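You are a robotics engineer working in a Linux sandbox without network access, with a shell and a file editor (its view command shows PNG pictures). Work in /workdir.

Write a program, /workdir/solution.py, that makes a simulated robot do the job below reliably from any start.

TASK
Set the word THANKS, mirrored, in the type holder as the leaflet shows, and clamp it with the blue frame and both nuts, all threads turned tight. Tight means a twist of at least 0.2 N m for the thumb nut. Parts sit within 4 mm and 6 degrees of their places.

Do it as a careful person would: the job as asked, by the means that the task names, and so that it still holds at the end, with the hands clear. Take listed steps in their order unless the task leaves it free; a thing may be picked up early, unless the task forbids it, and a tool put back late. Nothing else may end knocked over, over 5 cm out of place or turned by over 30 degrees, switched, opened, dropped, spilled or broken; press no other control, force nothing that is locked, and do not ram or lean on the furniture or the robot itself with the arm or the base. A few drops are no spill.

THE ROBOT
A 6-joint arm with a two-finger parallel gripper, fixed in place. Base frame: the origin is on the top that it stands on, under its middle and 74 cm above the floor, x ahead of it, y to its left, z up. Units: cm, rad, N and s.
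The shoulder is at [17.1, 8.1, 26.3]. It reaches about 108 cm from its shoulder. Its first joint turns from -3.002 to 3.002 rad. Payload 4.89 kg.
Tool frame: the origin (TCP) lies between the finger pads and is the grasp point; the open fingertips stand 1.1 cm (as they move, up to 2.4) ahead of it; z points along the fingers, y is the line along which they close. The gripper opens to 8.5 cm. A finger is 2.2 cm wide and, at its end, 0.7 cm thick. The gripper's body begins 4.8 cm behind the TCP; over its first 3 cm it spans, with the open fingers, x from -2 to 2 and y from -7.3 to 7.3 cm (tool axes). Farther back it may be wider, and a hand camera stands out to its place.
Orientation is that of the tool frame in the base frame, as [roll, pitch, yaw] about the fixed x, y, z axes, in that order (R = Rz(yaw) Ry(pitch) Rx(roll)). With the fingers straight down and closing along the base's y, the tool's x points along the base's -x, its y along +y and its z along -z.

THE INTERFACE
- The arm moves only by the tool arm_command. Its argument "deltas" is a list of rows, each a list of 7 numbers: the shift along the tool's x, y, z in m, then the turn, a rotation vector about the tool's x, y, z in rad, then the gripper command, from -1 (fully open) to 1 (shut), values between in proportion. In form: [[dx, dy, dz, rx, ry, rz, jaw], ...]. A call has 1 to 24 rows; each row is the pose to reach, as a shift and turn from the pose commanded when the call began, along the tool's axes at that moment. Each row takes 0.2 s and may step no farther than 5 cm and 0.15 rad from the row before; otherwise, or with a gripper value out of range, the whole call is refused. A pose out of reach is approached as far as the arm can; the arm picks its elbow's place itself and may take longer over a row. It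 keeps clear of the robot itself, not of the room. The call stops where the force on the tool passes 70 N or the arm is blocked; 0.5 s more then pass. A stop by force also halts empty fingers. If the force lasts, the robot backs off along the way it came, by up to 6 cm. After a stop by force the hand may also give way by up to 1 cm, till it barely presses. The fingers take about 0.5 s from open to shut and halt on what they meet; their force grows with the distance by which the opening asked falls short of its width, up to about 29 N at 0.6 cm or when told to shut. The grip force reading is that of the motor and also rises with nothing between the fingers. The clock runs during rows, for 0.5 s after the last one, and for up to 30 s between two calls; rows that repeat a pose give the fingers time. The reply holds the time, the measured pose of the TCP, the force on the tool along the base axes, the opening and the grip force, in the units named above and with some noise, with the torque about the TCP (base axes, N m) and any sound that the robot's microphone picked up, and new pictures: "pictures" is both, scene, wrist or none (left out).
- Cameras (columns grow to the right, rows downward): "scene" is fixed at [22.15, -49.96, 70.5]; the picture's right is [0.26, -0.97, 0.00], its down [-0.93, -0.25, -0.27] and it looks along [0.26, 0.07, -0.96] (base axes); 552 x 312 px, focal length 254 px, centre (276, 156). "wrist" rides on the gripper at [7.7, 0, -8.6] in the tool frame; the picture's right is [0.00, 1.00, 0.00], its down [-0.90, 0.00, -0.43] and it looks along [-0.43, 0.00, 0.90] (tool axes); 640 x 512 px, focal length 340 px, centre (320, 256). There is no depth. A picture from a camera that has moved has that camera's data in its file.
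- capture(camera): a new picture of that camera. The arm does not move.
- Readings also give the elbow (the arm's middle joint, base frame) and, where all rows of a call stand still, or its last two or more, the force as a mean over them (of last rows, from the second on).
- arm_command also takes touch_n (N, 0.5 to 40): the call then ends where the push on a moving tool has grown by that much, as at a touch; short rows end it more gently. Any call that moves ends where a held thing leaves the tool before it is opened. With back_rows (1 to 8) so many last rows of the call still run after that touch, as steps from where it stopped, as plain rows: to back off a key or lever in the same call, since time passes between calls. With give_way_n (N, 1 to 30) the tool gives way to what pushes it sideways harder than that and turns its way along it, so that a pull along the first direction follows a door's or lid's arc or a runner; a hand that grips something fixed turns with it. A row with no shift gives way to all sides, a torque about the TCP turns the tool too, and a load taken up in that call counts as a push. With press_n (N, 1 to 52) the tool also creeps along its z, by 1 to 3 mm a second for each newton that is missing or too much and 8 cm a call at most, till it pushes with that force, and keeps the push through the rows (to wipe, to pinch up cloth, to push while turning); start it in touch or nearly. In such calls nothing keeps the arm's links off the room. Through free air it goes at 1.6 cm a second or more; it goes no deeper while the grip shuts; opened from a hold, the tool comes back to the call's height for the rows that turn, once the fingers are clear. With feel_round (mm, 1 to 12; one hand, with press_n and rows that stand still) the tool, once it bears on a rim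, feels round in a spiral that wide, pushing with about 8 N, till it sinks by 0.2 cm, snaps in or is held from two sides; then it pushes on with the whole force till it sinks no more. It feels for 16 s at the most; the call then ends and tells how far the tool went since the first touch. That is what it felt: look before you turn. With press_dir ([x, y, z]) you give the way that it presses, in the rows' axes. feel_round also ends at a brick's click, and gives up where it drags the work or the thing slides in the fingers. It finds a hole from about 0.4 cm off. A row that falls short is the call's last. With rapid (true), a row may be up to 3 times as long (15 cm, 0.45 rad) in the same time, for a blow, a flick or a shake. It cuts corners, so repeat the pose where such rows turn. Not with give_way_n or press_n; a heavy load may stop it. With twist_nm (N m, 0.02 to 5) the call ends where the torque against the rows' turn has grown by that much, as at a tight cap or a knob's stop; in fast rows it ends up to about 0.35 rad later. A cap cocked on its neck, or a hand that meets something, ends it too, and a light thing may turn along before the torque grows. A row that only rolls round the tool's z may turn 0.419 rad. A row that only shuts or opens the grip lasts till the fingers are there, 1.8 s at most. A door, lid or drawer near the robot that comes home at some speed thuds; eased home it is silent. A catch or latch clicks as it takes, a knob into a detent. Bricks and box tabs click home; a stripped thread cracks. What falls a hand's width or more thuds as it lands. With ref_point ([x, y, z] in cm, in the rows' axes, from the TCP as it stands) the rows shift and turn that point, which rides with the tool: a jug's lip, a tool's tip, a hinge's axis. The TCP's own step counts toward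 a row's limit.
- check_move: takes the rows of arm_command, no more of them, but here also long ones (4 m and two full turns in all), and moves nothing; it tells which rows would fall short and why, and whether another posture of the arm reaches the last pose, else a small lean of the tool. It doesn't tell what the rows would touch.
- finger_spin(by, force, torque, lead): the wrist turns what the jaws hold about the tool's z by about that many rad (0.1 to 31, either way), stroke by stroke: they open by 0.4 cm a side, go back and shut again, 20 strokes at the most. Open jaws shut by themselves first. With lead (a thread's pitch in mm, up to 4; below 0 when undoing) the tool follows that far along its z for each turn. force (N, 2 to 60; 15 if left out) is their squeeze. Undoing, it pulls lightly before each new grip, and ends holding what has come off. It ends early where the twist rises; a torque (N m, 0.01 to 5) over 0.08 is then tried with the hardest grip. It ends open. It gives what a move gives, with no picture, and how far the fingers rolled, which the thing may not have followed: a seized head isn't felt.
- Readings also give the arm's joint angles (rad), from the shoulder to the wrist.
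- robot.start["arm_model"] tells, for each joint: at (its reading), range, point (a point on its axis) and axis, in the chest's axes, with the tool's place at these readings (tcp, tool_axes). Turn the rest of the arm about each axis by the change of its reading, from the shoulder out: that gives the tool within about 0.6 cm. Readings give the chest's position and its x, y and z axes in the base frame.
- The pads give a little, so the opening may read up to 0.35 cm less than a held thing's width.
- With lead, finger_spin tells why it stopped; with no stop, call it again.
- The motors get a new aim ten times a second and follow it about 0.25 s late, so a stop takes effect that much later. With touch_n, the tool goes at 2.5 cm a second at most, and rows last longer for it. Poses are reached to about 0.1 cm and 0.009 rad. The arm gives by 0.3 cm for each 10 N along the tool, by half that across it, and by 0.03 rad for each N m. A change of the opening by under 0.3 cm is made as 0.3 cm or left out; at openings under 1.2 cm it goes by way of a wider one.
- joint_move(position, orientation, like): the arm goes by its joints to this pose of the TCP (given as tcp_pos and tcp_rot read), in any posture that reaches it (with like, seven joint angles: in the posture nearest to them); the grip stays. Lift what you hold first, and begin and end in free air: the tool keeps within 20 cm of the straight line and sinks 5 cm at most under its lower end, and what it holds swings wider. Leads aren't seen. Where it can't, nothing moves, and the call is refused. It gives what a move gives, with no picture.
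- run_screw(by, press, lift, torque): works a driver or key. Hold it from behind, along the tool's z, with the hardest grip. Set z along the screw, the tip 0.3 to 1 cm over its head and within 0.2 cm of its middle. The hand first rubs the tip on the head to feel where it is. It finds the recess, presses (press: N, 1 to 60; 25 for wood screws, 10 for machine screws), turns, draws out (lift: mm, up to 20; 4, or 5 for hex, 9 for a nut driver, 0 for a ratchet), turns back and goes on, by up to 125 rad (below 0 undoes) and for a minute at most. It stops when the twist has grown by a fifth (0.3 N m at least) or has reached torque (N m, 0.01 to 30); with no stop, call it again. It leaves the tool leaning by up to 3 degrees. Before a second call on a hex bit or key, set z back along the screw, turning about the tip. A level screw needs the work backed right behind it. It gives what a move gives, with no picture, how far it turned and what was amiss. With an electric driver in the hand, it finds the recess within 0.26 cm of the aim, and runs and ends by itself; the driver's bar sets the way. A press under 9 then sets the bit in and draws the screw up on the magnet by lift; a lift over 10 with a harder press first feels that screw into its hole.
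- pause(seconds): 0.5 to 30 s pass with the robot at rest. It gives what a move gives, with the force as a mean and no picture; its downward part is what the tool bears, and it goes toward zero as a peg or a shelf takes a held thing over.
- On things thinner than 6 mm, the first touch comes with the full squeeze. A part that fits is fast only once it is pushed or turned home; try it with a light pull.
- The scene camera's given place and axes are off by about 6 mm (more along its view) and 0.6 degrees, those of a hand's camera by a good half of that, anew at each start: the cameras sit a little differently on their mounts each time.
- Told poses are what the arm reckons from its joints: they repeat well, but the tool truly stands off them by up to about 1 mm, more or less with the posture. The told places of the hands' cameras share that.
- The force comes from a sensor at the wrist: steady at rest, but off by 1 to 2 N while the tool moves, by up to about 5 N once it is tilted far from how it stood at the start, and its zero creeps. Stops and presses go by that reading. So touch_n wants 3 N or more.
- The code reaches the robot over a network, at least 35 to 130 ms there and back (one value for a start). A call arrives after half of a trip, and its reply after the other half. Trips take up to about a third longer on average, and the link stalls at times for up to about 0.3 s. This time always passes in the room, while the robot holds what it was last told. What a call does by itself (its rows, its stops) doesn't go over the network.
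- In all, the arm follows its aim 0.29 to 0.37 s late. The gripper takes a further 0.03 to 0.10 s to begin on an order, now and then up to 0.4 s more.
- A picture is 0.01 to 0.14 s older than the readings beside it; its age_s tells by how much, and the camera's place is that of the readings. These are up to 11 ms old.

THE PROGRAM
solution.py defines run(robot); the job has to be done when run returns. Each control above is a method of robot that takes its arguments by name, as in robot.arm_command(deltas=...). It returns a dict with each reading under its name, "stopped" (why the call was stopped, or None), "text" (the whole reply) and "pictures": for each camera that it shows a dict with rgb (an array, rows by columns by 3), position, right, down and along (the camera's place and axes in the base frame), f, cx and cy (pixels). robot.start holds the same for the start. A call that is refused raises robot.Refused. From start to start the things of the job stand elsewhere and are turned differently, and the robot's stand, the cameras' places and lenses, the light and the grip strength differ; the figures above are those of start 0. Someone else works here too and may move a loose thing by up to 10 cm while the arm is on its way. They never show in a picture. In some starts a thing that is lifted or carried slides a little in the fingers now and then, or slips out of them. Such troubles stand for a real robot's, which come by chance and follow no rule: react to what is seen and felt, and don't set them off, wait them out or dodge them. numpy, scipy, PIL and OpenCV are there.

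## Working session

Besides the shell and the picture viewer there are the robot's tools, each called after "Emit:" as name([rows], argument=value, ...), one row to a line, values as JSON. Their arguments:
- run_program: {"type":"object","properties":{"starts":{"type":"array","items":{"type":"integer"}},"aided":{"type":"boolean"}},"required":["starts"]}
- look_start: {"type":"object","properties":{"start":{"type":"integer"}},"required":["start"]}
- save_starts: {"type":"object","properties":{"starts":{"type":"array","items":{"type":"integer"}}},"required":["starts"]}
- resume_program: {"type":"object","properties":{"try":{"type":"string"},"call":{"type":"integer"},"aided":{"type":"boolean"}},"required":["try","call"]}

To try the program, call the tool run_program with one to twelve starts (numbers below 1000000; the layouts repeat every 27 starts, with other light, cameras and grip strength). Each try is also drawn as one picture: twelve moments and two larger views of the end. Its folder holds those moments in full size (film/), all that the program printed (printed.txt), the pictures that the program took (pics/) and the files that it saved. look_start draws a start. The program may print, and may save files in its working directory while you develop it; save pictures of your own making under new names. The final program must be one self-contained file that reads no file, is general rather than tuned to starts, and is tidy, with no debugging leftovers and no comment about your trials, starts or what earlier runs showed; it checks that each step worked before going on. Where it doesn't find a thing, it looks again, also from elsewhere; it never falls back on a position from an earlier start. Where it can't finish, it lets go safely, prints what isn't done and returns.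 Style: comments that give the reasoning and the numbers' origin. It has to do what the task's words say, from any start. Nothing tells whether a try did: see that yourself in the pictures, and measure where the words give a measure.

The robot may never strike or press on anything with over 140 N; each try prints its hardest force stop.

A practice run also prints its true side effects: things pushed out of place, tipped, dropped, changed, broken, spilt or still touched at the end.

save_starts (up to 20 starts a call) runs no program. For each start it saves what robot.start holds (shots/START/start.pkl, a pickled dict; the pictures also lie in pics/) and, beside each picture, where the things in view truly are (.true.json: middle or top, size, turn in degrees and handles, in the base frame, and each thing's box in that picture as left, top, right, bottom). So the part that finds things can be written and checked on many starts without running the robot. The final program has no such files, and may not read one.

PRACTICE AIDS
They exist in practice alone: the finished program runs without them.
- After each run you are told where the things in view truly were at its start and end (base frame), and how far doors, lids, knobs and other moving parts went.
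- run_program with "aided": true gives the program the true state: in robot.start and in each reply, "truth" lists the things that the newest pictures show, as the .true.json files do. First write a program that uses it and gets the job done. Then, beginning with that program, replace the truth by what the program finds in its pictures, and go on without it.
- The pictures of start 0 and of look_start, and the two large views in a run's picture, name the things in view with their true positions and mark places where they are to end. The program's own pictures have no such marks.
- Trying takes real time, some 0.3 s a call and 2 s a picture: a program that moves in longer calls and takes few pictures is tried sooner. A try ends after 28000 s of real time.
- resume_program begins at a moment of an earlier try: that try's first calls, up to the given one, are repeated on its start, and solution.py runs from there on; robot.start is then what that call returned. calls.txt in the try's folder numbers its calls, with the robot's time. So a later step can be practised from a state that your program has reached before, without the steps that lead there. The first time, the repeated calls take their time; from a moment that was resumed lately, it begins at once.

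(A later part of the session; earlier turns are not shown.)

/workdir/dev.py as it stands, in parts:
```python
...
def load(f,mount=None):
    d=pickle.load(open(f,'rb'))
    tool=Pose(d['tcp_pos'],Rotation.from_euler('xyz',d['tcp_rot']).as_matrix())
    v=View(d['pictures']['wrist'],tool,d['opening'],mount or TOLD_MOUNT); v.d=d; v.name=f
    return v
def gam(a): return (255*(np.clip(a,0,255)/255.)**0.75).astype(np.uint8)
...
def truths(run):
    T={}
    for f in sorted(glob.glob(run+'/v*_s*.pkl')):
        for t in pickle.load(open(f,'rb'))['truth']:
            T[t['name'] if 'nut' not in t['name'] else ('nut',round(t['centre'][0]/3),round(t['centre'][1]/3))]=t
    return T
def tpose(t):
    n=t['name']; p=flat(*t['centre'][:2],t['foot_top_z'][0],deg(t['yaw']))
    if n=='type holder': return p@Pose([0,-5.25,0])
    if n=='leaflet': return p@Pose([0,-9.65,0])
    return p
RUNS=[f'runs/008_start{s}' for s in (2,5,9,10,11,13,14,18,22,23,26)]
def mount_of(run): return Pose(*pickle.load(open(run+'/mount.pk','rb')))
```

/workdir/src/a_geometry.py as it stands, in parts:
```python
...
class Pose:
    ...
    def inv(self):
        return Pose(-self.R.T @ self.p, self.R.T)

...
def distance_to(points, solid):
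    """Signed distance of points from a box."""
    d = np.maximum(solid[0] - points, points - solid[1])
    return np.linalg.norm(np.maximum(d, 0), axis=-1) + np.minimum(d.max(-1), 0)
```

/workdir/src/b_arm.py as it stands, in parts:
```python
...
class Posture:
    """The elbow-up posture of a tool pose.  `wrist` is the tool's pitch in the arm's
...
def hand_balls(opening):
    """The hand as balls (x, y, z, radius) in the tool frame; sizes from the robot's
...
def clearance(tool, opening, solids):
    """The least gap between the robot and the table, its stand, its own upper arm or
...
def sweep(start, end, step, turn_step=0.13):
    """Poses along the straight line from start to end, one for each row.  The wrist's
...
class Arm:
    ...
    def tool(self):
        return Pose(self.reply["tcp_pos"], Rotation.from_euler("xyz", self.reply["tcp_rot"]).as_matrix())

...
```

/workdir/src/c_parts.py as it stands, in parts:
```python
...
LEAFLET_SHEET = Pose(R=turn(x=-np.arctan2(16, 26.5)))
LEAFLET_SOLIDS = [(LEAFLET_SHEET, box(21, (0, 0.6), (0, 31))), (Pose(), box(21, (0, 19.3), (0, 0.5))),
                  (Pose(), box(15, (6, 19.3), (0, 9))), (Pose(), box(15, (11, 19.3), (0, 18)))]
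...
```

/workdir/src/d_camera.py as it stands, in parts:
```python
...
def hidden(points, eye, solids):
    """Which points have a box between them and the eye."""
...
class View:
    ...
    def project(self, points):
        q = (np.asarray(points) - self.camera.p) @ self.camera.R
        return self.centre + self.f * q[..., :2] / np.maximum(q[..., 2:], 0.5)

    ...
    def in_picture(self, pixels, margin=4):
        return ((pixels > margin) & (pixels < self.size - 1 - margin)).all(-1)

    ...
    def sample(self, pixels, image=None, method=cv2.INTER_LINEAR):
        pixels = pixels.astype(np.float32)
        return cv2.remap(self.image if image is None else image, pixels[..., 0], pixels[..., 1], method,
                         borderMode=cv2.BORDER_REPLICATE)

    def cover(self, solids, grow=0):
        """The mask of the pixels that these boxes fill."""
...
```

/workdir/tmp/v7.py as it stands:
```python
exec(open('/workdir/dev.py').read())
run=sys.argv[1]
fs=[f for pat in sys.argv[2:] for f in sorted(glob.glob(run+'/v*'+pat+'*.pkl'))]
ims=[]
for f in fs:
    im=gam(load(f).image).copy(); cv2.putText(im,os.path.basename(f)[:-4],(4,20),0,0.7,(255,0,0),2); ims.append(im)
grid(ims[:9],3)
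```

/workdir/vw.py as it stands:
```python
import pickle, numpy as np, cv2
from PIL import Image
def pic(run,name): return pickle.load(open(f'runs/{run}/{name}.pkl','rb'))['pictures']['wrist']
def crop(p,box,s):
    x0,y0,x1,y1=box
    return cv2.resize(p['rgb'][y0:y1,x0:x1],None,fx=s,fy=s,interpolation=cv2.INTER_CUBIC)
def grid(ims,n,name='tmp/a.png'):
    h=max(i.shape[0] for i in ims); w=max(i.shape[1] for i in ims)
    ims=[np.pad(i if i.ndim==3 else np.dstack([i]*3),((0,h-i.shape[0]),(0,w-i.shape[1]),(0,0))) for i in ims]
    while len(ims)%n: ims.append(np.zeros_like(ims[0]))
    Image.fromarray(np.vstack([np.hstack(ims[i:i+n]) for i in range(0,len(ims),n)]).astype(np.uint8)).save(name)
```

Emit:
run_program(starts=[24], aided=true)

```text
start 24: the program ran to its end; ended at 330 s after 80 calls; force stops 0; side effects: type frame is still touched; type nut is still touched; picture: runs/010_start24/film.png
truly, at the start (base frame, cm): type holder middle [29.4, -48.9, 1.6], turned 108.0 degrees; brass letter k middle [42.5, -82.3, 2.1], turned 174.0 degrees; brass letter n middle [50.5, -64.5, 1.3], turned -147.0 degrees; brass letter a middle [43.2, -69.2, 2.1], turned 116.0 degrees; brass letter h middle [44.5, -60.1, 1.3], turned 25.0 degrees; brass letter t middle [47.0, -51.2, 1.3], turned 35.0 degrees; steel spacer middle [21.8, -73.6, 1.1], turned 3.0 degrees; clamp frame middle [33.1, -27.3, 1.5], turned 176.0 degrees; thumb nut middle [37.2, -17.2, 0.7], turned 53.0 degrees; thumb nut middle [41.8, -10.5, 0.7], turned -158.0 degrees; leaflet middle [2.3, -51.6, 13.3], turned 81.0 degrees; brass letter l middle [29.1, -75.5, 2.1], turned 90.0 degrees
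truly, at the end (base frame, cm): type holder middle [29.4, -48.7, 1.6], turned 108.0 degrees; brass letter k middle [42.5, -82.3, 2.1], turned 174.0 degrees; brass letter n middle [50.5, -64.5, 1.3], turned -147.0 degrees; brass letter a middle [43.2, -69.2, 2.1], turned 116.0 degrees; brass letter h middle [44.5, -60.1, 1.3], turned 25.0 degrees; brass letter t middle [47.0, -51.2, 1.3], turned 35.0 degrees; steel spacer middle [21.8, -73.6, 1.1], turned 3.0 degrees; clamp frame middle [34.4, -47.1, 1.7], turned 108.0 degrees; thumb nut middle [31.2, -37.2, 2.6], turned -81.0 degrees; thumb nut middle [41.8, -10.5, 0.7], turned -158.0 degrees; frame rest middle [33.0, -27.3, 0.6], turned 176.0 degrees; leaflet middle [2.3, -51.6, 13.3], turned 81.0 degrees; brass letter l middle [29.1, -75.5, 2.1], turned 90.0 degrees; type board middle [35.5, -75.5, 0.6], turned 90.0 degrees; brass letter e middle [41.9, -75.5, 2.1], turned 90.0 degrees; nesting box lid middle [31.5, 4.0, 0.7], turned 92.0 degrees
-0.4, 0.2]', 'mean force: [-0.1, -0.55, -0.24]', 'moment: [0.05, -0.03, 0.0]', 'opening: 3.9', 'gripper_force: 0.0', 'fingers rolled: 18.326', 'strokes: 7']
[{'name': 'type holder', 'centre': [29.4, -48.9, 1.6], 'size': [25.0, 16.5, 3.2], 'yaw': 108.0, 'tilt': 0, 'foot_top_z': [0.0, 3.2]}, {'name': 'thumb nut', 'centre': [31.1, -37.3, 2.9], 'size': [2.6, 2.6, 1.3], 'yaw': 92.0, 'tilt': 0, 'foot_top_z': [2.3, 3.6]}, {'name': 'thumb nut', 'centre': [41.8, -10.5, 0.7], 'size': [2.6, 2.6, 1.3], 'yaw': -158.0, 'tilt': 0, 'foot_top_z': [0.0, 1.3]}]
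spin [ 31.15 -37.3    4.63] ['t: 245.7', 'force: [0.0, -0.7, -0.1]', 'mean force: [0.02, -0.52, -0.06]', 'moment: [0.11, 0.01, 0.01]', 'opening: 3.84', 'gripper_force: 0.0', 'fingers rolled: 15.708', 'strokes: 6']
[{'name': 'type holder', 'centre': [29.4, -48.9, 1.6], 'size': [25.0, 16.5, 3.2], 'yaw': 108.0, 'tilt': 0, 'foot_top_z': [0.0, 3.2]}, {'name': 'thumb nut', 'centre': [31.1, -37.3, 2.7], 'size': [2.6, 2.6, 1.3], 'yaw': -87.0, 'tilt': 0, 'foot_top_z': [2.0, 3.3]}, {'name': 'thumb nut', 'centre': [41.8, -10.5, 0.7], 'size': [2.6, 2.6, 1.3], 'yaw': -158.0, 'tilt': 0, 'foot_top_z': [0.0, 1.3]}]
spin [ 31.13 -37.29   4.43] ['t: 305.5', 'force: [0.0, -0.1, -0.2]', 'mean force: [-0.12, -0.27, -0.08]', 'moment: [0.01, -0.01, 0.0]', 'opening: 3.84', 'gripper_force: 0.1', 'fingers rolled: 7.348', 'strokes: 7', 'stopped: the twist at the wrist rose to the torque asked for']
[{'name': 'type holder', 'centre': [29.4, -48.8, 1.6], 'size': [25.0, 16.5, 3.2], 'yaw': 108.0, 'tilt': 0, 'foot_top_z': [0.0, 3.2]}, {'name': 'thumb nut', 'centre': [31.2, -37.3, 2.6], 'size': [2.6, 2.6, 1.3], 'yaw': -81.0, 'tilt': 0, 'foot_top_z': [2.0, 3.3]}, {'name': 'thumb nut', 'centre': [41.8, -10.5, 0.7], 'size': [2.6, 2.6, 1.3], 'yaw': -158.0, 'tilt': 0, 'foot_top_z': [0.0, 1.3]}]
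spin [ 31.15 -37.2    4.33] ['t: 328.8', 'force: [-0.1, -0.3, -0.2]', 'mean force: [0.08, -0.15, -0.35]', 'moment: [0.04, -0.01, -0.01]', 'opening: 3.84', 'gripper_force: 0.0', 'fingers rolled: 0.506', 'strokes: 2', 'stopped: the twist at the wrist rose to the torque asked for']
[{'name': 'type holder', 'centre': [29.4, -48.7, 1.6], 'size': [25.0, 16.5, 3.2], 'yaw': 108.0, 'tilt': 0, 'foot_top_z': [0.0, 3.2]}, {'name': 'thumb nut', 'centre': [31.2, -37.2, 2.6], 'size': [2.6, 2.6, 1.3], 'yaw': -81.0, 'tilt': 0, 'foot_top_z': [2.0, 3.3]}, {'name': 'thumb nut', 'centre': [41.8, -10.5, 0.7], 'size': [2.6, 2.6, 1.3], 'yaw': -158.0, 'tilt': 0, 'foot_top_z': [0.0, 1.3]}]
```

```bash
cd /workdir; cut -c1-900 runs/010_start24/printed.txt; python tmp/v7.py runs/010_start24 fhover _fa _fc _na _nb nspin0 nspin3
```

```text
down None
['t: 57.0', 'force: [0.5, -0.6, 0.2]', 'mean force: [-0.05, -0.05, 2.36]', 'moment: [0.05, 0.09, 0.0]', 'opening: 4.0', 'gripper_force: 29.8', "joints allow a turn about the tool's z of: [4.189, -1.92]"]
lifted [ 0.   0.3 -2.2] ['t: 60.7', 'force: [0.0, -0.4, -1.3]', 'mean force: [0.09, -0.23, -1.12]', 'moment: [0.06, 0.03, -0.02]', 'opening: 4.0', 'gripper_force: 29.8']
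   a held change [-0.09 -0.   -0.03  0.45  0.09  0.02] 0.87 holder change [-0.07  0.03 -0.14] 0.78 frame in holder [-0.13  0.01  3.71  0.39  0.26 -0.09]
   b held change [-0.    0.   -0.01 -0.02  0.    0.  ] 0.87 holder change [ 0.03 -0.02  0.06] 0.8 frame in holder [ 0.    0.01  3.57 -0.14  0.38 -0.09]
insert stopped in row 16: the force on the tool changed by as much as was asked; the commanded pose now lies on the row's line, as far along as the tool got [-0.04  0.03  1.4   0.37 -0.02 -0.09] ['t: 83.5', 'force: [0.0, -0.1, 0.9]', 'moment: [-0.07, -0.01, 0.02]', 'opening: 4.0', 'gripper_force: 29.6', "joints allow a turn about the tool's z of: [2.967, -2.967]", "stopped in row 16: the force on the tool changed by as much as was asked; the commanded pose now lies on the row's line, as far along as the tool got"]
   c held change [-0.   -0.    0.01  0.37 -0.06  0.02] 0.87 holder change [-0.02  0.01 -0.  ] 0.74 frame in holder [-0.02  0.02  1.42  0.74  0.03 -0.07]
{'name': 'clamp frame', 'centre': [34.3, -47.3, 1.7], 'size': [23.6, 4.0, 0.5], 'yaw': 108.0, 'tilt': 0, 'foot_top_z': [1.5, 2.0]} {'name': 'type holder', 'centre': [29.4, -48.9, 1.6], 'size': [25.0, 16.5, 3.2], 'yaw': 108.0, 'tilt': 0, 'foot_top_z': [0.0, 3.2]}
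0.9249306043211657
['t: 102.1', 'force: [-0.2, -0.5, 0.3]', 'mean force: [-0.07, -0.35, 0.27]', 'moment: [0.08, -0.04, 0.01]', 'opening: 2.59', 'gripper_force: 30.1', "joints allow a turn about the tool's z of: [2.618, -3.316]"]
held change [-0.07 -0.06 -0.04 -0.12  0.28 -0.  ] 0.8476000974006477 [-0.01 -0.01 -0.   -0.    0.   -0.01] 0.8774382210203632
touch stopped in row 12: the force on the tool changed by as much as was asked; the commanded pose now lies on the row's line, as far along as the tool got [ 0.01317216 -0.01997982  2.53280722] ['t: 118.8', 'force: [0.1, 0.7, 0.5]', 'moment: [0.12, -0.01, 0.01]', 'opening: 2.59', 'gripper_force: 29.8', "joints allow a turn about the tool's z of: [2.967, -2.967]", "stopped in row 12: the force on the tool changed by as much as was asked; the commanded pose now lies on the row's line, as far along as the tool got"]
call 72
spin [ 31.15 -37.34   4.9 ] ['t: 183.4', 'force: [-0.3, -0.4, 0.2]', 'mean force: [-0.1, -0.55, -0.24]', 'moment: [0.05, -0.03, 0.0]', 'opening: 3.9', 'gripper_force: 0.0', 'fingers rolled: 18.326', 'strokes: 7']
[{'name': 'type holder', 'centre': [29.4, -48.9, 1.6], 'size': [25.0, 16.5, 3.2], 'yaw': 108.0, 'tilt': 0, 'foot_top_z': [0.0, 3.2]}, {'name': 'thumb nut', 'centre': [31.1, -37.3, 2.9], 'size': [2.6, 2.6, 1.3], 'yaw': 92.0, 'tilt': 0, 'foot_top_z': [2.3, 3.6]}, {'name': 'thumb nut', 'centre': [41.8, -10.5, 0.7], 'size': [2.6, 2.6, 1.3], 'yaw': -158.0, 'tilt': 0, 'foot_top_z': [0.0, 1.3]}]
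spin [ 31.15 -37.3    4.63] ['t: 245.7', 'force: [0.0, -0.7, -0.1]', 'mean force: [0.02, -0.52, -0.06]', 'moment: [0.11, 0.01, 0.01]', 'opening: 3.84', 'gripper_force: 0.0', 'fingers rolled: 15.708', 'strokes: 6']
[{'name': 'type holder', 'centre': [29.4, -48.9, 1.6], 'size': [25.0, 16.5, 3.2], 'yaw': 108.0, 'tilt': 0, 'foot_top_z': [0.0, 3.2]}, {'name': 'thumb nut', 'centre': [31.1, -37.3, 2.7], 'size': [2.6, 2.6, 1.3], 'yaw': -87.0, 'tilt': 0, 'foot_top_z': [2.0, 3.3]}, {'name': 'thumb nut', 'centre': [41.8, -10.5, 0.7], 'size': [2.6, 2.6, 1.3], 'yaw': -158.0, 'tilt': 0, 'foot_top_z': [0.0, 1.3]}]
spin [ 31.13 -37.29   4.43] ['t: 305.5', 'force: [0.0, -0.1, -0.2]', 'mean force: [-0.12, -0.27, -0.08]', 'moment: [0.01, -0.01, 0.0]', 'opening: 3.84', 'gripper_force: 0.1', 'fingers rolled: 7.348', 'strokes: 7', 'stopped: the twist at the wrist rose to the torque asked for']
[{'name': 'type holder', 'centre': [29.4, -48.8, 1.6], 'size': [25.0, 16.5, 3.2], 'yaw': 108.0, 'tilt': 0, 'foot_top_z': [0.0, 3.2]}, {'name': 'thumb nut', 'centre': [31.2, -37.3, 2.6], 'size': [2.6, 2.6, 1.3], 'yaw': -81.0, 'tilt': 0, 'foot_top_z': [2.0, 3.3]}, {'name': 'thumb nut', 'centre': [41.8, -10.5, 0.7], 'size': [2.6, 2.6, 1.3], 'yaw': -158.0, 'tilt': 0, 'foot_top_z': [0.0, 1.3]}]
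spin [ 31.15 -37.2    4.33] ['t: 328.8', 'force: [-0.1, -0.3, -0.2]', 'mean force: [0.08, -0.15, -0.35]', 'moment: [0.04, -0.01, -0.01]', 'opening: 3.84', 'gripper_force: 0.0', 'fingers rolled: 0.506', 'strokes: 2', 'stopped: the twist at the wrist rose to the torque asked for']
[{'name': 'type holder', 'centre': [29.4, -48.7, 1.6], 'size': [25.0, 16.5, 3.2], 'yaw': 108.0, 'tilt': 0, 'foot_top_z': [0.0, 3.2]}, {'name': 'thumb nut', 'centre': [31.2, -37.2, 2.6], 'size': [2.6, 2.6, 1.3], 'yaw': -81.0, 'tilt': 0, 'foot_top_z': [2.0, 3.3]}, {'name': 'thumb nut', 'centre': [41.8, -10.5, 0.7], 'size': [2.6, 2.6, 1.3], 'yaw': -158.0, 'tilt': 0, 'foot_top_z': [0.0, 1.3]}]
```

View /workdir/tmp/a.png

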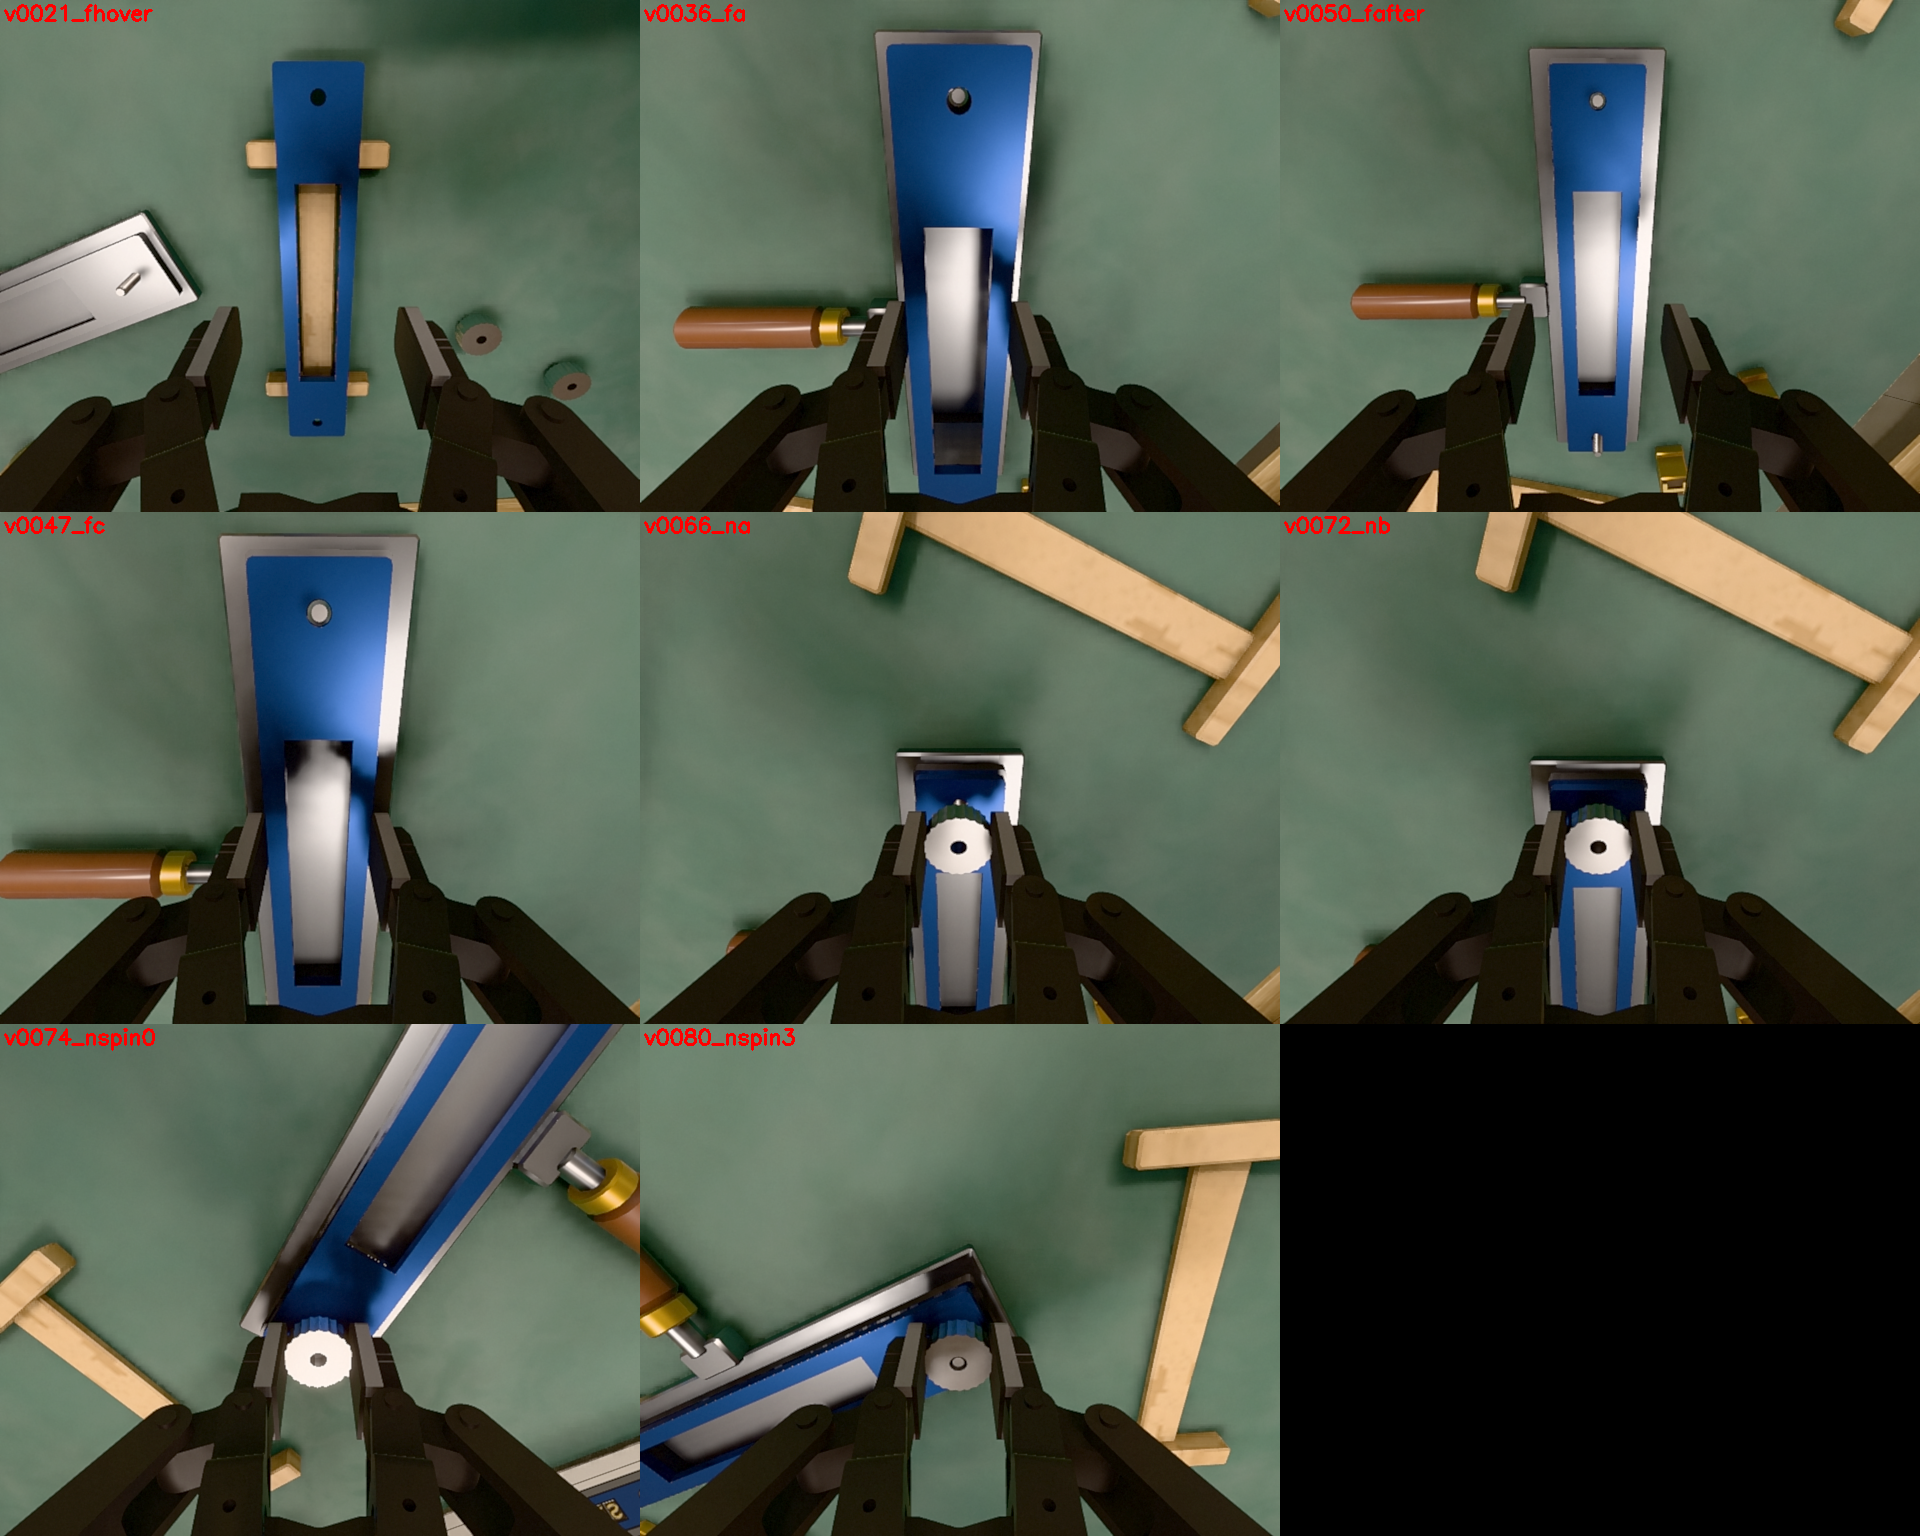

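```bash
cd /workdir && cat > tmp/v8.py <<'E'
exec(open('/workdir/dev.py').read())
for f in sorted(glob.glob('runs/008_start2/v*.pkl')):
    v=load(f); L=[t for t in v.d['truth'] if t['name']=='leaflet']
    print(os.path.basename(f)[1:-4],L[0]['centre'][:2] if L else None,end='; ')
print()
def chroma(im):
    l=np.log(cv2.GaussianBlur(im,(0,0),0.8)+4); return np.dstack([l[...,0]-l[...,1],l[...,2]-l[...,1],l[...,1]])
for run in RUNS:
    T=truths(run); m=mount_of(run); V=[load(f,m) for f in sorted(glob.glob(run+'/v*_[sc]?.pkl'))]
    G=[];C={k:[] for k in ('wood','steel','blue','handle','brass','nut','leaf','spacer')}
    for v in V:
        c=chroma(v.image); g=(c[...,0]<-0.1)&(c[...,1]<0.1)&(c[...,1]>-0.4)&(c[...,2]>3.6)&~v.cover(v.hand,6)
        g0=np.median(c[g],0); G.append(g0)
        def add(k,P):
            P=np.array(P); u=v.project(P); ok=v.in_picture(u)&~hidden(P,v.camera.p,v.hand)
            if ok.any(): C[k]+=list(v.sample(u[ok][None],c.astype(np.float32))[0]-g0)
        R=np.random.default_rng(0).uniform(-1,1,(40,3))
        add('wood',tpose(T['type board'])@(R*[8,8,0]+[0,0,.8])); h=tpose(T['type holder'])
        add('steel',h@(R*[11,2,0]+[0,0,1.4])); add('handle',h@(R*[.4,2,0]+[0,10.5,2])); add('blue',tpose(T['clamp frame'])@(R*[1,1.5,0]+[8.5,0,.5]))
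        add('leaf',tpose(T['leaflet'])@(LEAFLET_SHEET@(R*[19,0,0.2]+[0,0,.5])))
        for k,t in T.items():
            if not isinstance(k,str): add('nut',tpose(t)@(R[:8]*[.2,.3,0]+[.8,0,1.3]))
        if 'steel spacer' in T: add('spacer',tpose(T['steel spacer'])@(R[:8]*[.3,.8,0]+[0,0,1.2]))
    G=np.array(G); print(run[-2:],'green',np.round(G.mean(0),2),np.round(G.std(0),2))
    print('    ',' '.join(f"{k} {np.round(np.percentile(np.array(c),[10,90],axis=0).T,2).tolist()}" for k,c in C.items() if c))
E
python tmp/v8.py
```

```text
0004_s0 [-0.2, -58.0]; 0006_s1 [-0.2, -58.0]; 0008_s2 None; 0010_s3 None; 0012_s4 None; 0014_s5 None; 0016_s6 [-0.2, -58.0]; 0019_c0 [-0.2, -58.0]; 0021_c1 [-0.2, -58.0]; 0023_c2 [-0.2, -58.0]; 0025_c3 [-0.2, -58.0]; 0029_pspacer0 None; 0032_pspacer1 None; 0034_ph0 None; 0037_ph1 None; 0039_pt0 [-0.2, -58.0]; 0041_pt1 [-0.2, -57.5]; 0043_ps0 None; 0045_ps1 None; 0047_pnut0 [-0.2, -57.5]; 0050_pnut1 [-0.2, -57.5]; 
t2 green [-0.26 -0.15  4.6 ] [0.01 0.   0.05]
     wood [[0.48, 0.61], [-0.47, -0.15], [-0.03, 0.64]] steel [[0.27, 0.39], [0.06, 0.18], [-0.62, 0.93]] blue [[-1.49, -0.07], [0.73, 0.96], [-1.15, 0.32]] handle [[0.65, 0.91], [-0.63, -0.04], [-0.65, 0.02]] nut [[0.32, 0.36], [0.06, 0.16], [-0.07, 0.78]] leaf [[0.15, 0.37], [-0.12, 0.09], [-0.74, 0.56]] spacer [[0.29, 0.75], [-1.01, 0.35], [-2.64, -0.66]]
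t5 green [-0.27 -0.14  4.65] [0.02 0.01 0.08]
     wood [[0.46, 0.57], [-0.49, -0.14], [0.11, 0.66]] steel [[0.26, 0.37], [0.09, 0.18], [-0.99, 0.83]] blue [[-1.53, -0.95], [0.93, 1.09], [-1.82, -1.19]] handle [[0.87, 0.97], [-0.99, -0.57], [-0.78, -0.44]] nut [[0.29, 0.32], [0.09, 0.14], [-0.22, 0.75]] leaf [[0.22, 0.36], [-0.06, 0.08], [-0.44, 0.56]] spacer [[-0.75, 0.31], [-0.15, 0.42], [-2.34, 0.29]]
t9 green [-0.21 -0.14  4.91] [0.01 0.   0.04]
     wood [[0.39, 0.45], [-0.21, -0.11], [0.34, 0.45]] steel [[0.21, 0.25], [0.12, 0.14], [-0.24, 0.62]] blue [[-1.34, -0.18], [0.68, 0.88], [-1.11, -0.04]] handle [[0.58, 0.8], [-0.43, -0.07], [-0.65, -0.13]] nut [[0.2, 0.3], [0.09, 0.12], [0.07, 0.6]] leaf [[0.23, 0.28], [0.01, 0.05], [-0.23, 0.38]] spacer [[-0.49, 0.45], [-0.12, 0.45], [-2.44, -1.29]]
10 green [-0.35 -0.13  4.64] [0.01 0.   0.06]
     wood [[0.51, 0.57], [-0.28, -0.15], [0.42, 0.63]] steel [[0.32, 0.34], [0.13, 0.16], [-0.31, 0.87]] blue [[-1.64, -0.35], [0.77, 0.91], [-1.06, -0.09]] handle [[0.71, 0.97], [-0.66, -0.11], [-0.73, -0.2]] nut [[0.34, 0.39], [0.09, 0.13], [0.02, 0.96]] leaf [[0.33, 0.38], [0.02, 0.07], [-0.06, 0.54]] spacer [[0.07, 0.3], [0.25, 0.7], [-2.94, -0.2]]
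11 green [-0.27 -0.2   4.7 ] [0.01 0.   0.04]
     wood [[0.46, 0.51], [-0.26, -0.13], [0.36, 0.61]] steel [[0.27, 0.3], [0.14, 0.19], [-0.34, 0.83]] blue [[-1.49, -0.51], [0.84, 1.03], [-1.53, -0.24]] handle [[0.63, 0.87], [-0.65, -0.09], [-0.65, -0.19]] nut [[0.29, 0.37], [0.07, 0.17], [0.09, 0.83]] leaf [[0.28, 0.35], [-0.02, 0.08], [-0.29, 0.47]] spacer [[0.27, 0.65], [-1.31, 0.24], [-1.78, 0.02]]
13 green [-0.25 -0.17  4.18] [0.01 0.   0.06]
     wood [[0.49, 0.54], [-0.35, -0.16], [0.14, 0.61]] steel [[0.29, 0.35], [0.13, 0.17], [-0.3, 0.9]] blue [[-1.28, -0.27], [0.79, 1.0], [-0.88, 0.27]] handle [[0.66, 0.95], [-0.71, -0.07], [-0.53, -0.16]] nut [[0.3, 0.46], [0.05, 0.15], [-0.96, 0.94]] leaf [[0.3, 0.36], [0.04, 0.08], [0.04, 0.57]] spacer [[-0.26, 0.29], [0.01, 0.44], [-2.27, -0.29]]
14 green [-0.24 -0.18  4.79] [0.01 0.   0.04]
     wood [[0.39, 0.48], [-0.26, -0.12], [0.33, 0.59]] steel [[0.23, 0.29], [0.1, 0.17], [-0.57, 0.71]] blue [[-1.42, -0.5], [0.82, 0.94], [-1.24, -0.47]] handle [[0.62, 0.82], [-0.61, -0.1], [-0.59, -0.12]] nut [[0.27, 0.3], [0.11, 0.14], [0.26, 0.56]] leaf [[0.28, 0.32], [-0.05, 0.07], [-0.37, 0.48]] spacer [[-0.43, 0.35], [-0.24, 0.26], [-2.8, -0.26]]
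18 green [-0.3  -0.2   4.39] [0.02 0.01 0.08]
     wood [[0.52, 0.61], [-0.29, -0.12], [0.41, 0.74]] steel [[0.35, 0.49], [0.1, 0.2], [-0.81, 1.03]] blue [[-1.43, -0.71], [0.92, 1.03], [-1.18, -0.45]] handle [[0.94, 1.07], [-1.15, -0.63], [-0.76, -0.51]] nut [[0.4, 0.52], [0.07, 0.15], [-0.77, 0.26]] leaf [[0.38, 0.44], [0.04, 0.11], [0.01, 0.66]] spacer [[-0.32, 0.56], [0.07, 0.54], [-2.56, -0.25]]
22 green [-0.2  -0.19  4.72] [0.01 0.   0.05]
     wood [[0.42, 0.48], [-0.26, -0.11], [0.39, 0.54]] steel [[0.22, 0.28], [0.12, 0.18], [-0.32, 0.74]] blue [[-1.4, -0.77], [0.87, 0.93], [-0.93, -0.65]] handle [[0.64, 0.86], [-0.76, -0.14], [-0.7, -0.24]] nut [[0.26, 0.28], [0.12, 0.15], [0.3, 0.66]] leaf [[0.25, 0.31], [0.01, 0.08], [-0.12, 0.53]] spacer [[-0.01, 0.29], [0.06, 0.25], [-1.51, -0.46]]
23 green [-0.37 -0.01  4.51] [0.01 0.   0.07]
     wood [[0.52, 0.57], [-0.33, -0.19], [0.13, 0.61]] steel [[0.3, 0.35], [0.11, 0.16], [-0.38, 0.87]] blue [[-1.44, -0.28], [0.72, 0.9], [-1.04, 0.09]] handle [[0.66, 1.01], [-0.5, -0.02], [-0.77, -0.05]] nut [[0.33, 0.39], [0.06, 0.1], [-0.03, 0.91]] leaf [[0.28, 0.38], [0.02, 0.04], [-0.24, 0.43]] spacer [[0.06, 0.81], [-0.83, 0.62], [-2.03, -1.04]]
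26 green [-0.25 -0.15  4.58] [0.01 0.   0.05]
     wood [[0.47, 0.51], [-0.25, -0.15], [0.44, 0.63]] steel [[0.26, 0.36], [0.12, 0.18], [-0.48, 0.91]] blue [[-1.02, 0.38], [0.18, 0.92], [-3.13, -0.41]] handle [[0.6, 0.93], [-0.63, -0.04], [-0.63, -0.02]] nut [[0.27, 0.42], [0.06, 0.15], [-0.2, 0.94]] leaf [[0.29, 0.35], [-0.0, 0.08], [-0.3, 0.47]] spacer [[-0.3, 0.59], [0.06, 0.63], [-2.31, -1.85]]
```

```bash
cd /workdir && cat > tmp/v9.py <<'E'
exec(open('/workdir/dev.py').read())
run='runs/008_start2'; T=truths(run); lp=tpose(T['leaflet']); solids=[(lp@p,b) for p,b in LEAFLET_SOLIDS]
a,b=load(run+'/v0039_pt0.pkl'),load(run+'/v0041_pt1.pkl')
print(lp.p,np.degrees(lp.yaw),[t for t in b.d['truth'] if t['name']=='leaflet'])
print(a.tool.p,Posture(a.tool).wrist,b.tool.p,Posture(b.tool).wrist)
for p in sweep(a.tool,b.tool,1,0.06):
    hb=hand_balls(4); P=p@hb[:,:3]
    d=np.array([distance_to(q.inv()@P,s)-hb[:,3] for q,s in solids])
    i,j=np.unravel_index(d.argmin(),d.shape)
    print(np.round(Posture(p).wrist,2),round(clearance(p,4,solids),2),'hand',round(d.min(),2),i,hb[j],np.round(lp.inv()@P[j],1))
c=load(run+'/v0043_ps0.pkl'); print(c.tool.p,Posture(c.tool).wrist)
grid([gam(a.image),gam(b.image)],2)
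E
python tmp/v9.py; sed -n 36,44p runs/008_start2/calls.txt
```

```text
[  9.44853026 -57.83158428   0.        ] 91.0 [{'name': 'leaflet', 'centre': [-0.2, -57.5, 13.3], 'size': [42.0, 19.3, 26.5], 'yaw': 91.0, 'tilt': 0, 'foot_top_z': [0.0, 26.5]}]
[  6.35 -82.51   9.25] [-0.00510048  0.30109899 -1.5022471 ] [  6.36 -82.43   9.3 ] [ 0.00380117 -0.00273098  1.49805519]
[-0.    0.3  -1.44] 0.7 hand 0.7 0 [1.1        2.7        2.25291063 0.        ] [-21.7   4.6   7.3]
[-0.    0.29 -1.39] 0.67 hand 0.67 0 [1.1        2.7        2.25291063 0.        ] [-21.7   4.5   7.2]
[-0.    0.28 -1.33] 0.66 hand 0.66 0 [1.1        2.7        2.25291063 0.        ] [-21.7   4.3   7.2]
[-0.    0.28 -1.27] 0.67 hand 0.67 0 [1.1        2.7        2.25291063 0.        ] [-21.7   4.1   7.1]
[-0.    0.27 -1.21] 0.72 hand 0.72 0 [1.1        2.7        2.25291063 0.        ] [-21.7   3.9   7.1]
[-0.    0.27 -1.16] 0.8 hand 0.8 0 [1.1        2.7        2.25291063 0.        ] [-21.7   3.8   7. ]
[-0.    0.26 -1.1 ] 0.89 hand 0.89 0 [1.1        2.7        2.25291063 0.        ] [-21.7   3.6   7. ]
[-0.    0.25 -1.04] 1.0 hand 1.0 0 [1.1        2.7        2.25291063 0.        ] [-21.7   3.4   7. ]
[-0.    0.25 -0.98] 1.13 hand 1.13 0 [1.1        2.7        2.25291063 0.        ] [-21.8   3.2   6.9]
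[-0.    0.24 -0.93] 1.26 hand 1.26 0 [1.1        2.7        2.25291063 0.        ] [-21.8   3.    6.9]
[-0.    0.24 -0.87] 1.4 hand 1.4 0 [1.1        2.7        2.25291063 0.        ] [-21.9   2.9   6.8]
[-0.    0.23 -0.81] 1.54 hand 1.54 0 [1.1        2.7        2.25291063 0.        ] [-22.    2.7   6.8]
[-0.    0.23 -0.75] 1.69 hand 1.69 0 [1.1        2.7        2.25291063 0.        ] [-22.1   2.6   6.8]
[-0.    0.22 -0.69] 1.75 hand 1.84 0 [1.1        2.         2.25291063 0.        ] [-22.5   3.    6.9]
[-0.    0.21 -0.64] 1.72 hand 1.94 0 [1.1        2.         2.25291063 0.        ] [-22.6   2.8   6.9]
[-0.    0.21 -0.58] 1.69 hand 2.06 0 [1.1        2.         2.25291063 0.        ] [-22.7   2.7   6.8]
[-0.    0.2  -0.52] 1.67 hand 2.18 0 [1.1        2.         2.25291063 0.        ] [-22.7   2.6   6.8]
[-0.    0.2  -0.46] 1.64 hand 2.3 0 [1.1        2.         2.25291063 0.        ] [-22.8   2.5   6.8]
[-0.    0.19 -0.41] 1.62 hand 2.43 0 [1.1        2.         2.25291063 0.        ] [-22.9   2.4   6.8]
[-0.    0.18 -0.35] 1.6 hand 2.56 0 [1.1        2.         2.25291063 0.        ] [-23.    2.3   6.8]
[-0.    0.18 -0.29] 1.58 hand 2.53 0 [ 0.         -2.8        -2.94708937  1.9       ] [-25.1   5.7  12.6]
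[-0.    0.17 -0.23] 1.56 hand 2.36 0 [ 0.         -2.8        -2.94708937  1.9       ] [-25.    5.8  12.6]
[-0.    0.17 -0.18] 1.54 hand 2.2 0 [ 0.         -2.8        -2.94708937  1.9       ] [-24.8   5.8  12.6]
[-0.    0.16 -0.12] 1.52 hand 2.03 0 [ 0.         -2.8        -2.94708937  1.9       ] [-24.6   5.8  12.6]
[-0.    0.16 -0.06] 1.51 hand 1.77 0 [ 0.  -4.8 -6.5  2.3] [-24.4   7.3  16.4]
[-0.    0.15 -0.  ] 1.49 hand 1.53 0 [ 0.  -4.8 -6.5  2.3] [-24.1   7.3  16.4]
[-0.    0.14  0.06] 1.29 hand 1.29 0 [ 0.  -4.8 -6.5  2.3] [-23.8   7.3  16.4]
[-0.    0.14  0.11] 1.08 hand 1.08 0 [ 0.  -4.8 -6.5  2.3] [-23.5   7.2  16.4]
[-0.    0.13  0.17] 0.89 hand 0.89 0 [ 0.  -4.8 -6.5  2.3] [-23.2   7.2  16.3]
[0.   0.13 0.23] 0.73 hand 0.73 0 [ 0.  -4.8 -6.5  2.3] [-23.    7.2  16.3]
[0.   0.12 0.29] 0.6 hand 0.6 0 [ 0.  -4.8 -6.5  2.3] [-22.7   7.1  16.3]
[0.   0.11 0.34] 0.5 hand 0.5 0 [ 0.  -4.8 -6.5  2.3] [-22.4   7.   16.3]
[0.   0.11 0.4 ] 0.44 hand 0.44 0 [ 0.  -4.8 -6.5  2.3] [-22.2   6.9  16.2]
[0.   0.1  0.46] 0.42 hand 0.42 0 [ 0.  -4.8 -6.5  2.3] [-21.9   6.8  16.2]
[0.   0.1  0.52] 0.44 hand 0.44 0 [ 0.  -4.8 -6.5  2.3] [-21.7   6.7  16.2]
[0.   0.09 0.57] 0.5 hand 0.5 0 [ 0.  -4.8 -6.5  2.3] [-21.5   6.5  16.1]
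[0.   0.08 0.63] 0.52 hand 0.52 0 [ 1.1        -3.2         0.95291063  0.        ] [-21.5   5.1   8.5]
[0.   0.08 0.69] 0.47 hand 0.47 0 [ 1.1        -3.2         0.95291063  0.        ] [-21.4   4.9   8.5]
[0.   0.07 0.75] 0.5 hand 0.5 0 [ 1.1        -3.2         0.95291063  0.        ] [-21.4   4.7   8.5]
[0.   0.07 0.81] 0.58 hand 0.58 0 [ 1.1        -3.2         0.95291063  0.        ] [-21.3   4.5   8.4]
[0.   0.06 0.86] 0.67 hand 0.67 0 [ 1.1        -2.7         2.25291063  0.        ] [-21.7   4.1   7.1]
[0.   0.06 0.92] 0.7 hand 0.7 0 [ 1.1        -2.7         2.25291063  0.        ] [-21.6   3.9   7.1]
[0.   0.05 0.98] 0.66 hand 0.66 0 [ 0.         -3.2         0.95291063  0.        ] [-21.6   4.9   8.4]
[0.   0.04 1.04] 0.64 hand 0.64 0 [ 0.         -3.2         0.95291063  0.        ] [-21.6   4.7   8.4]
[0.   0.04 1.09] 0.68 hand 0.68 0 [ 0.         -3.2         0.95291063  0.        ] [-21.5   4.5   8.4]
[0.   0.03 1.15] 0.72 hand 0.72 0 [-1.1        -3.2         0.95291063  0.        ] [-21.7   5.4   8.4]
[0.   0.03 1.21] 0.61 hand 0.61 0 [-1.1        -3.2         0.95291063  0.        ] [-21.6   5.2   8.4]
[0.   0.02 1.27] 0.52 hand 0.52 0 [-1.1        -3.2         0.95291063  0.        ] [-21.5   5.1   8.4]
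[0.   0.01 1.32] 0.46 hand 0.46 0 [-1.1        -3.2         0.95291063  0.        ] [-21.4   4.9   8.4]
[0.   0.01 1.38] 0.48 hand 0.48 0 [-1.1        -3.2         0.95291063  0.        ] [-21.4   4.7   8.4]
[0.   0.   1.44] 0.57 hand 0.57 0 [-1.1        -3.2         0.95291063  0.        ] [-21.3   4.5   8.4]
[ 0.  -0.   1.5] 0.7 hand 0.7 0 [-1.1        -3.2         0.95291063  0.        ] [-21.2   4.3   8.4]
[ 46.04 -70.72   9.24] [-7.28890174e-04  1.95447118e-03  1.50192037e+00]
36 86.2 s arm_command
37 87.3 s arm_command
38 90.3 s arm_command
39 91.5 s arm_command
40 97.0 s arm_command
41 98.2 s arm_command
42 101.9 s arm_command
43 104.0 s arm_command
44 106.6 s arm_command
```

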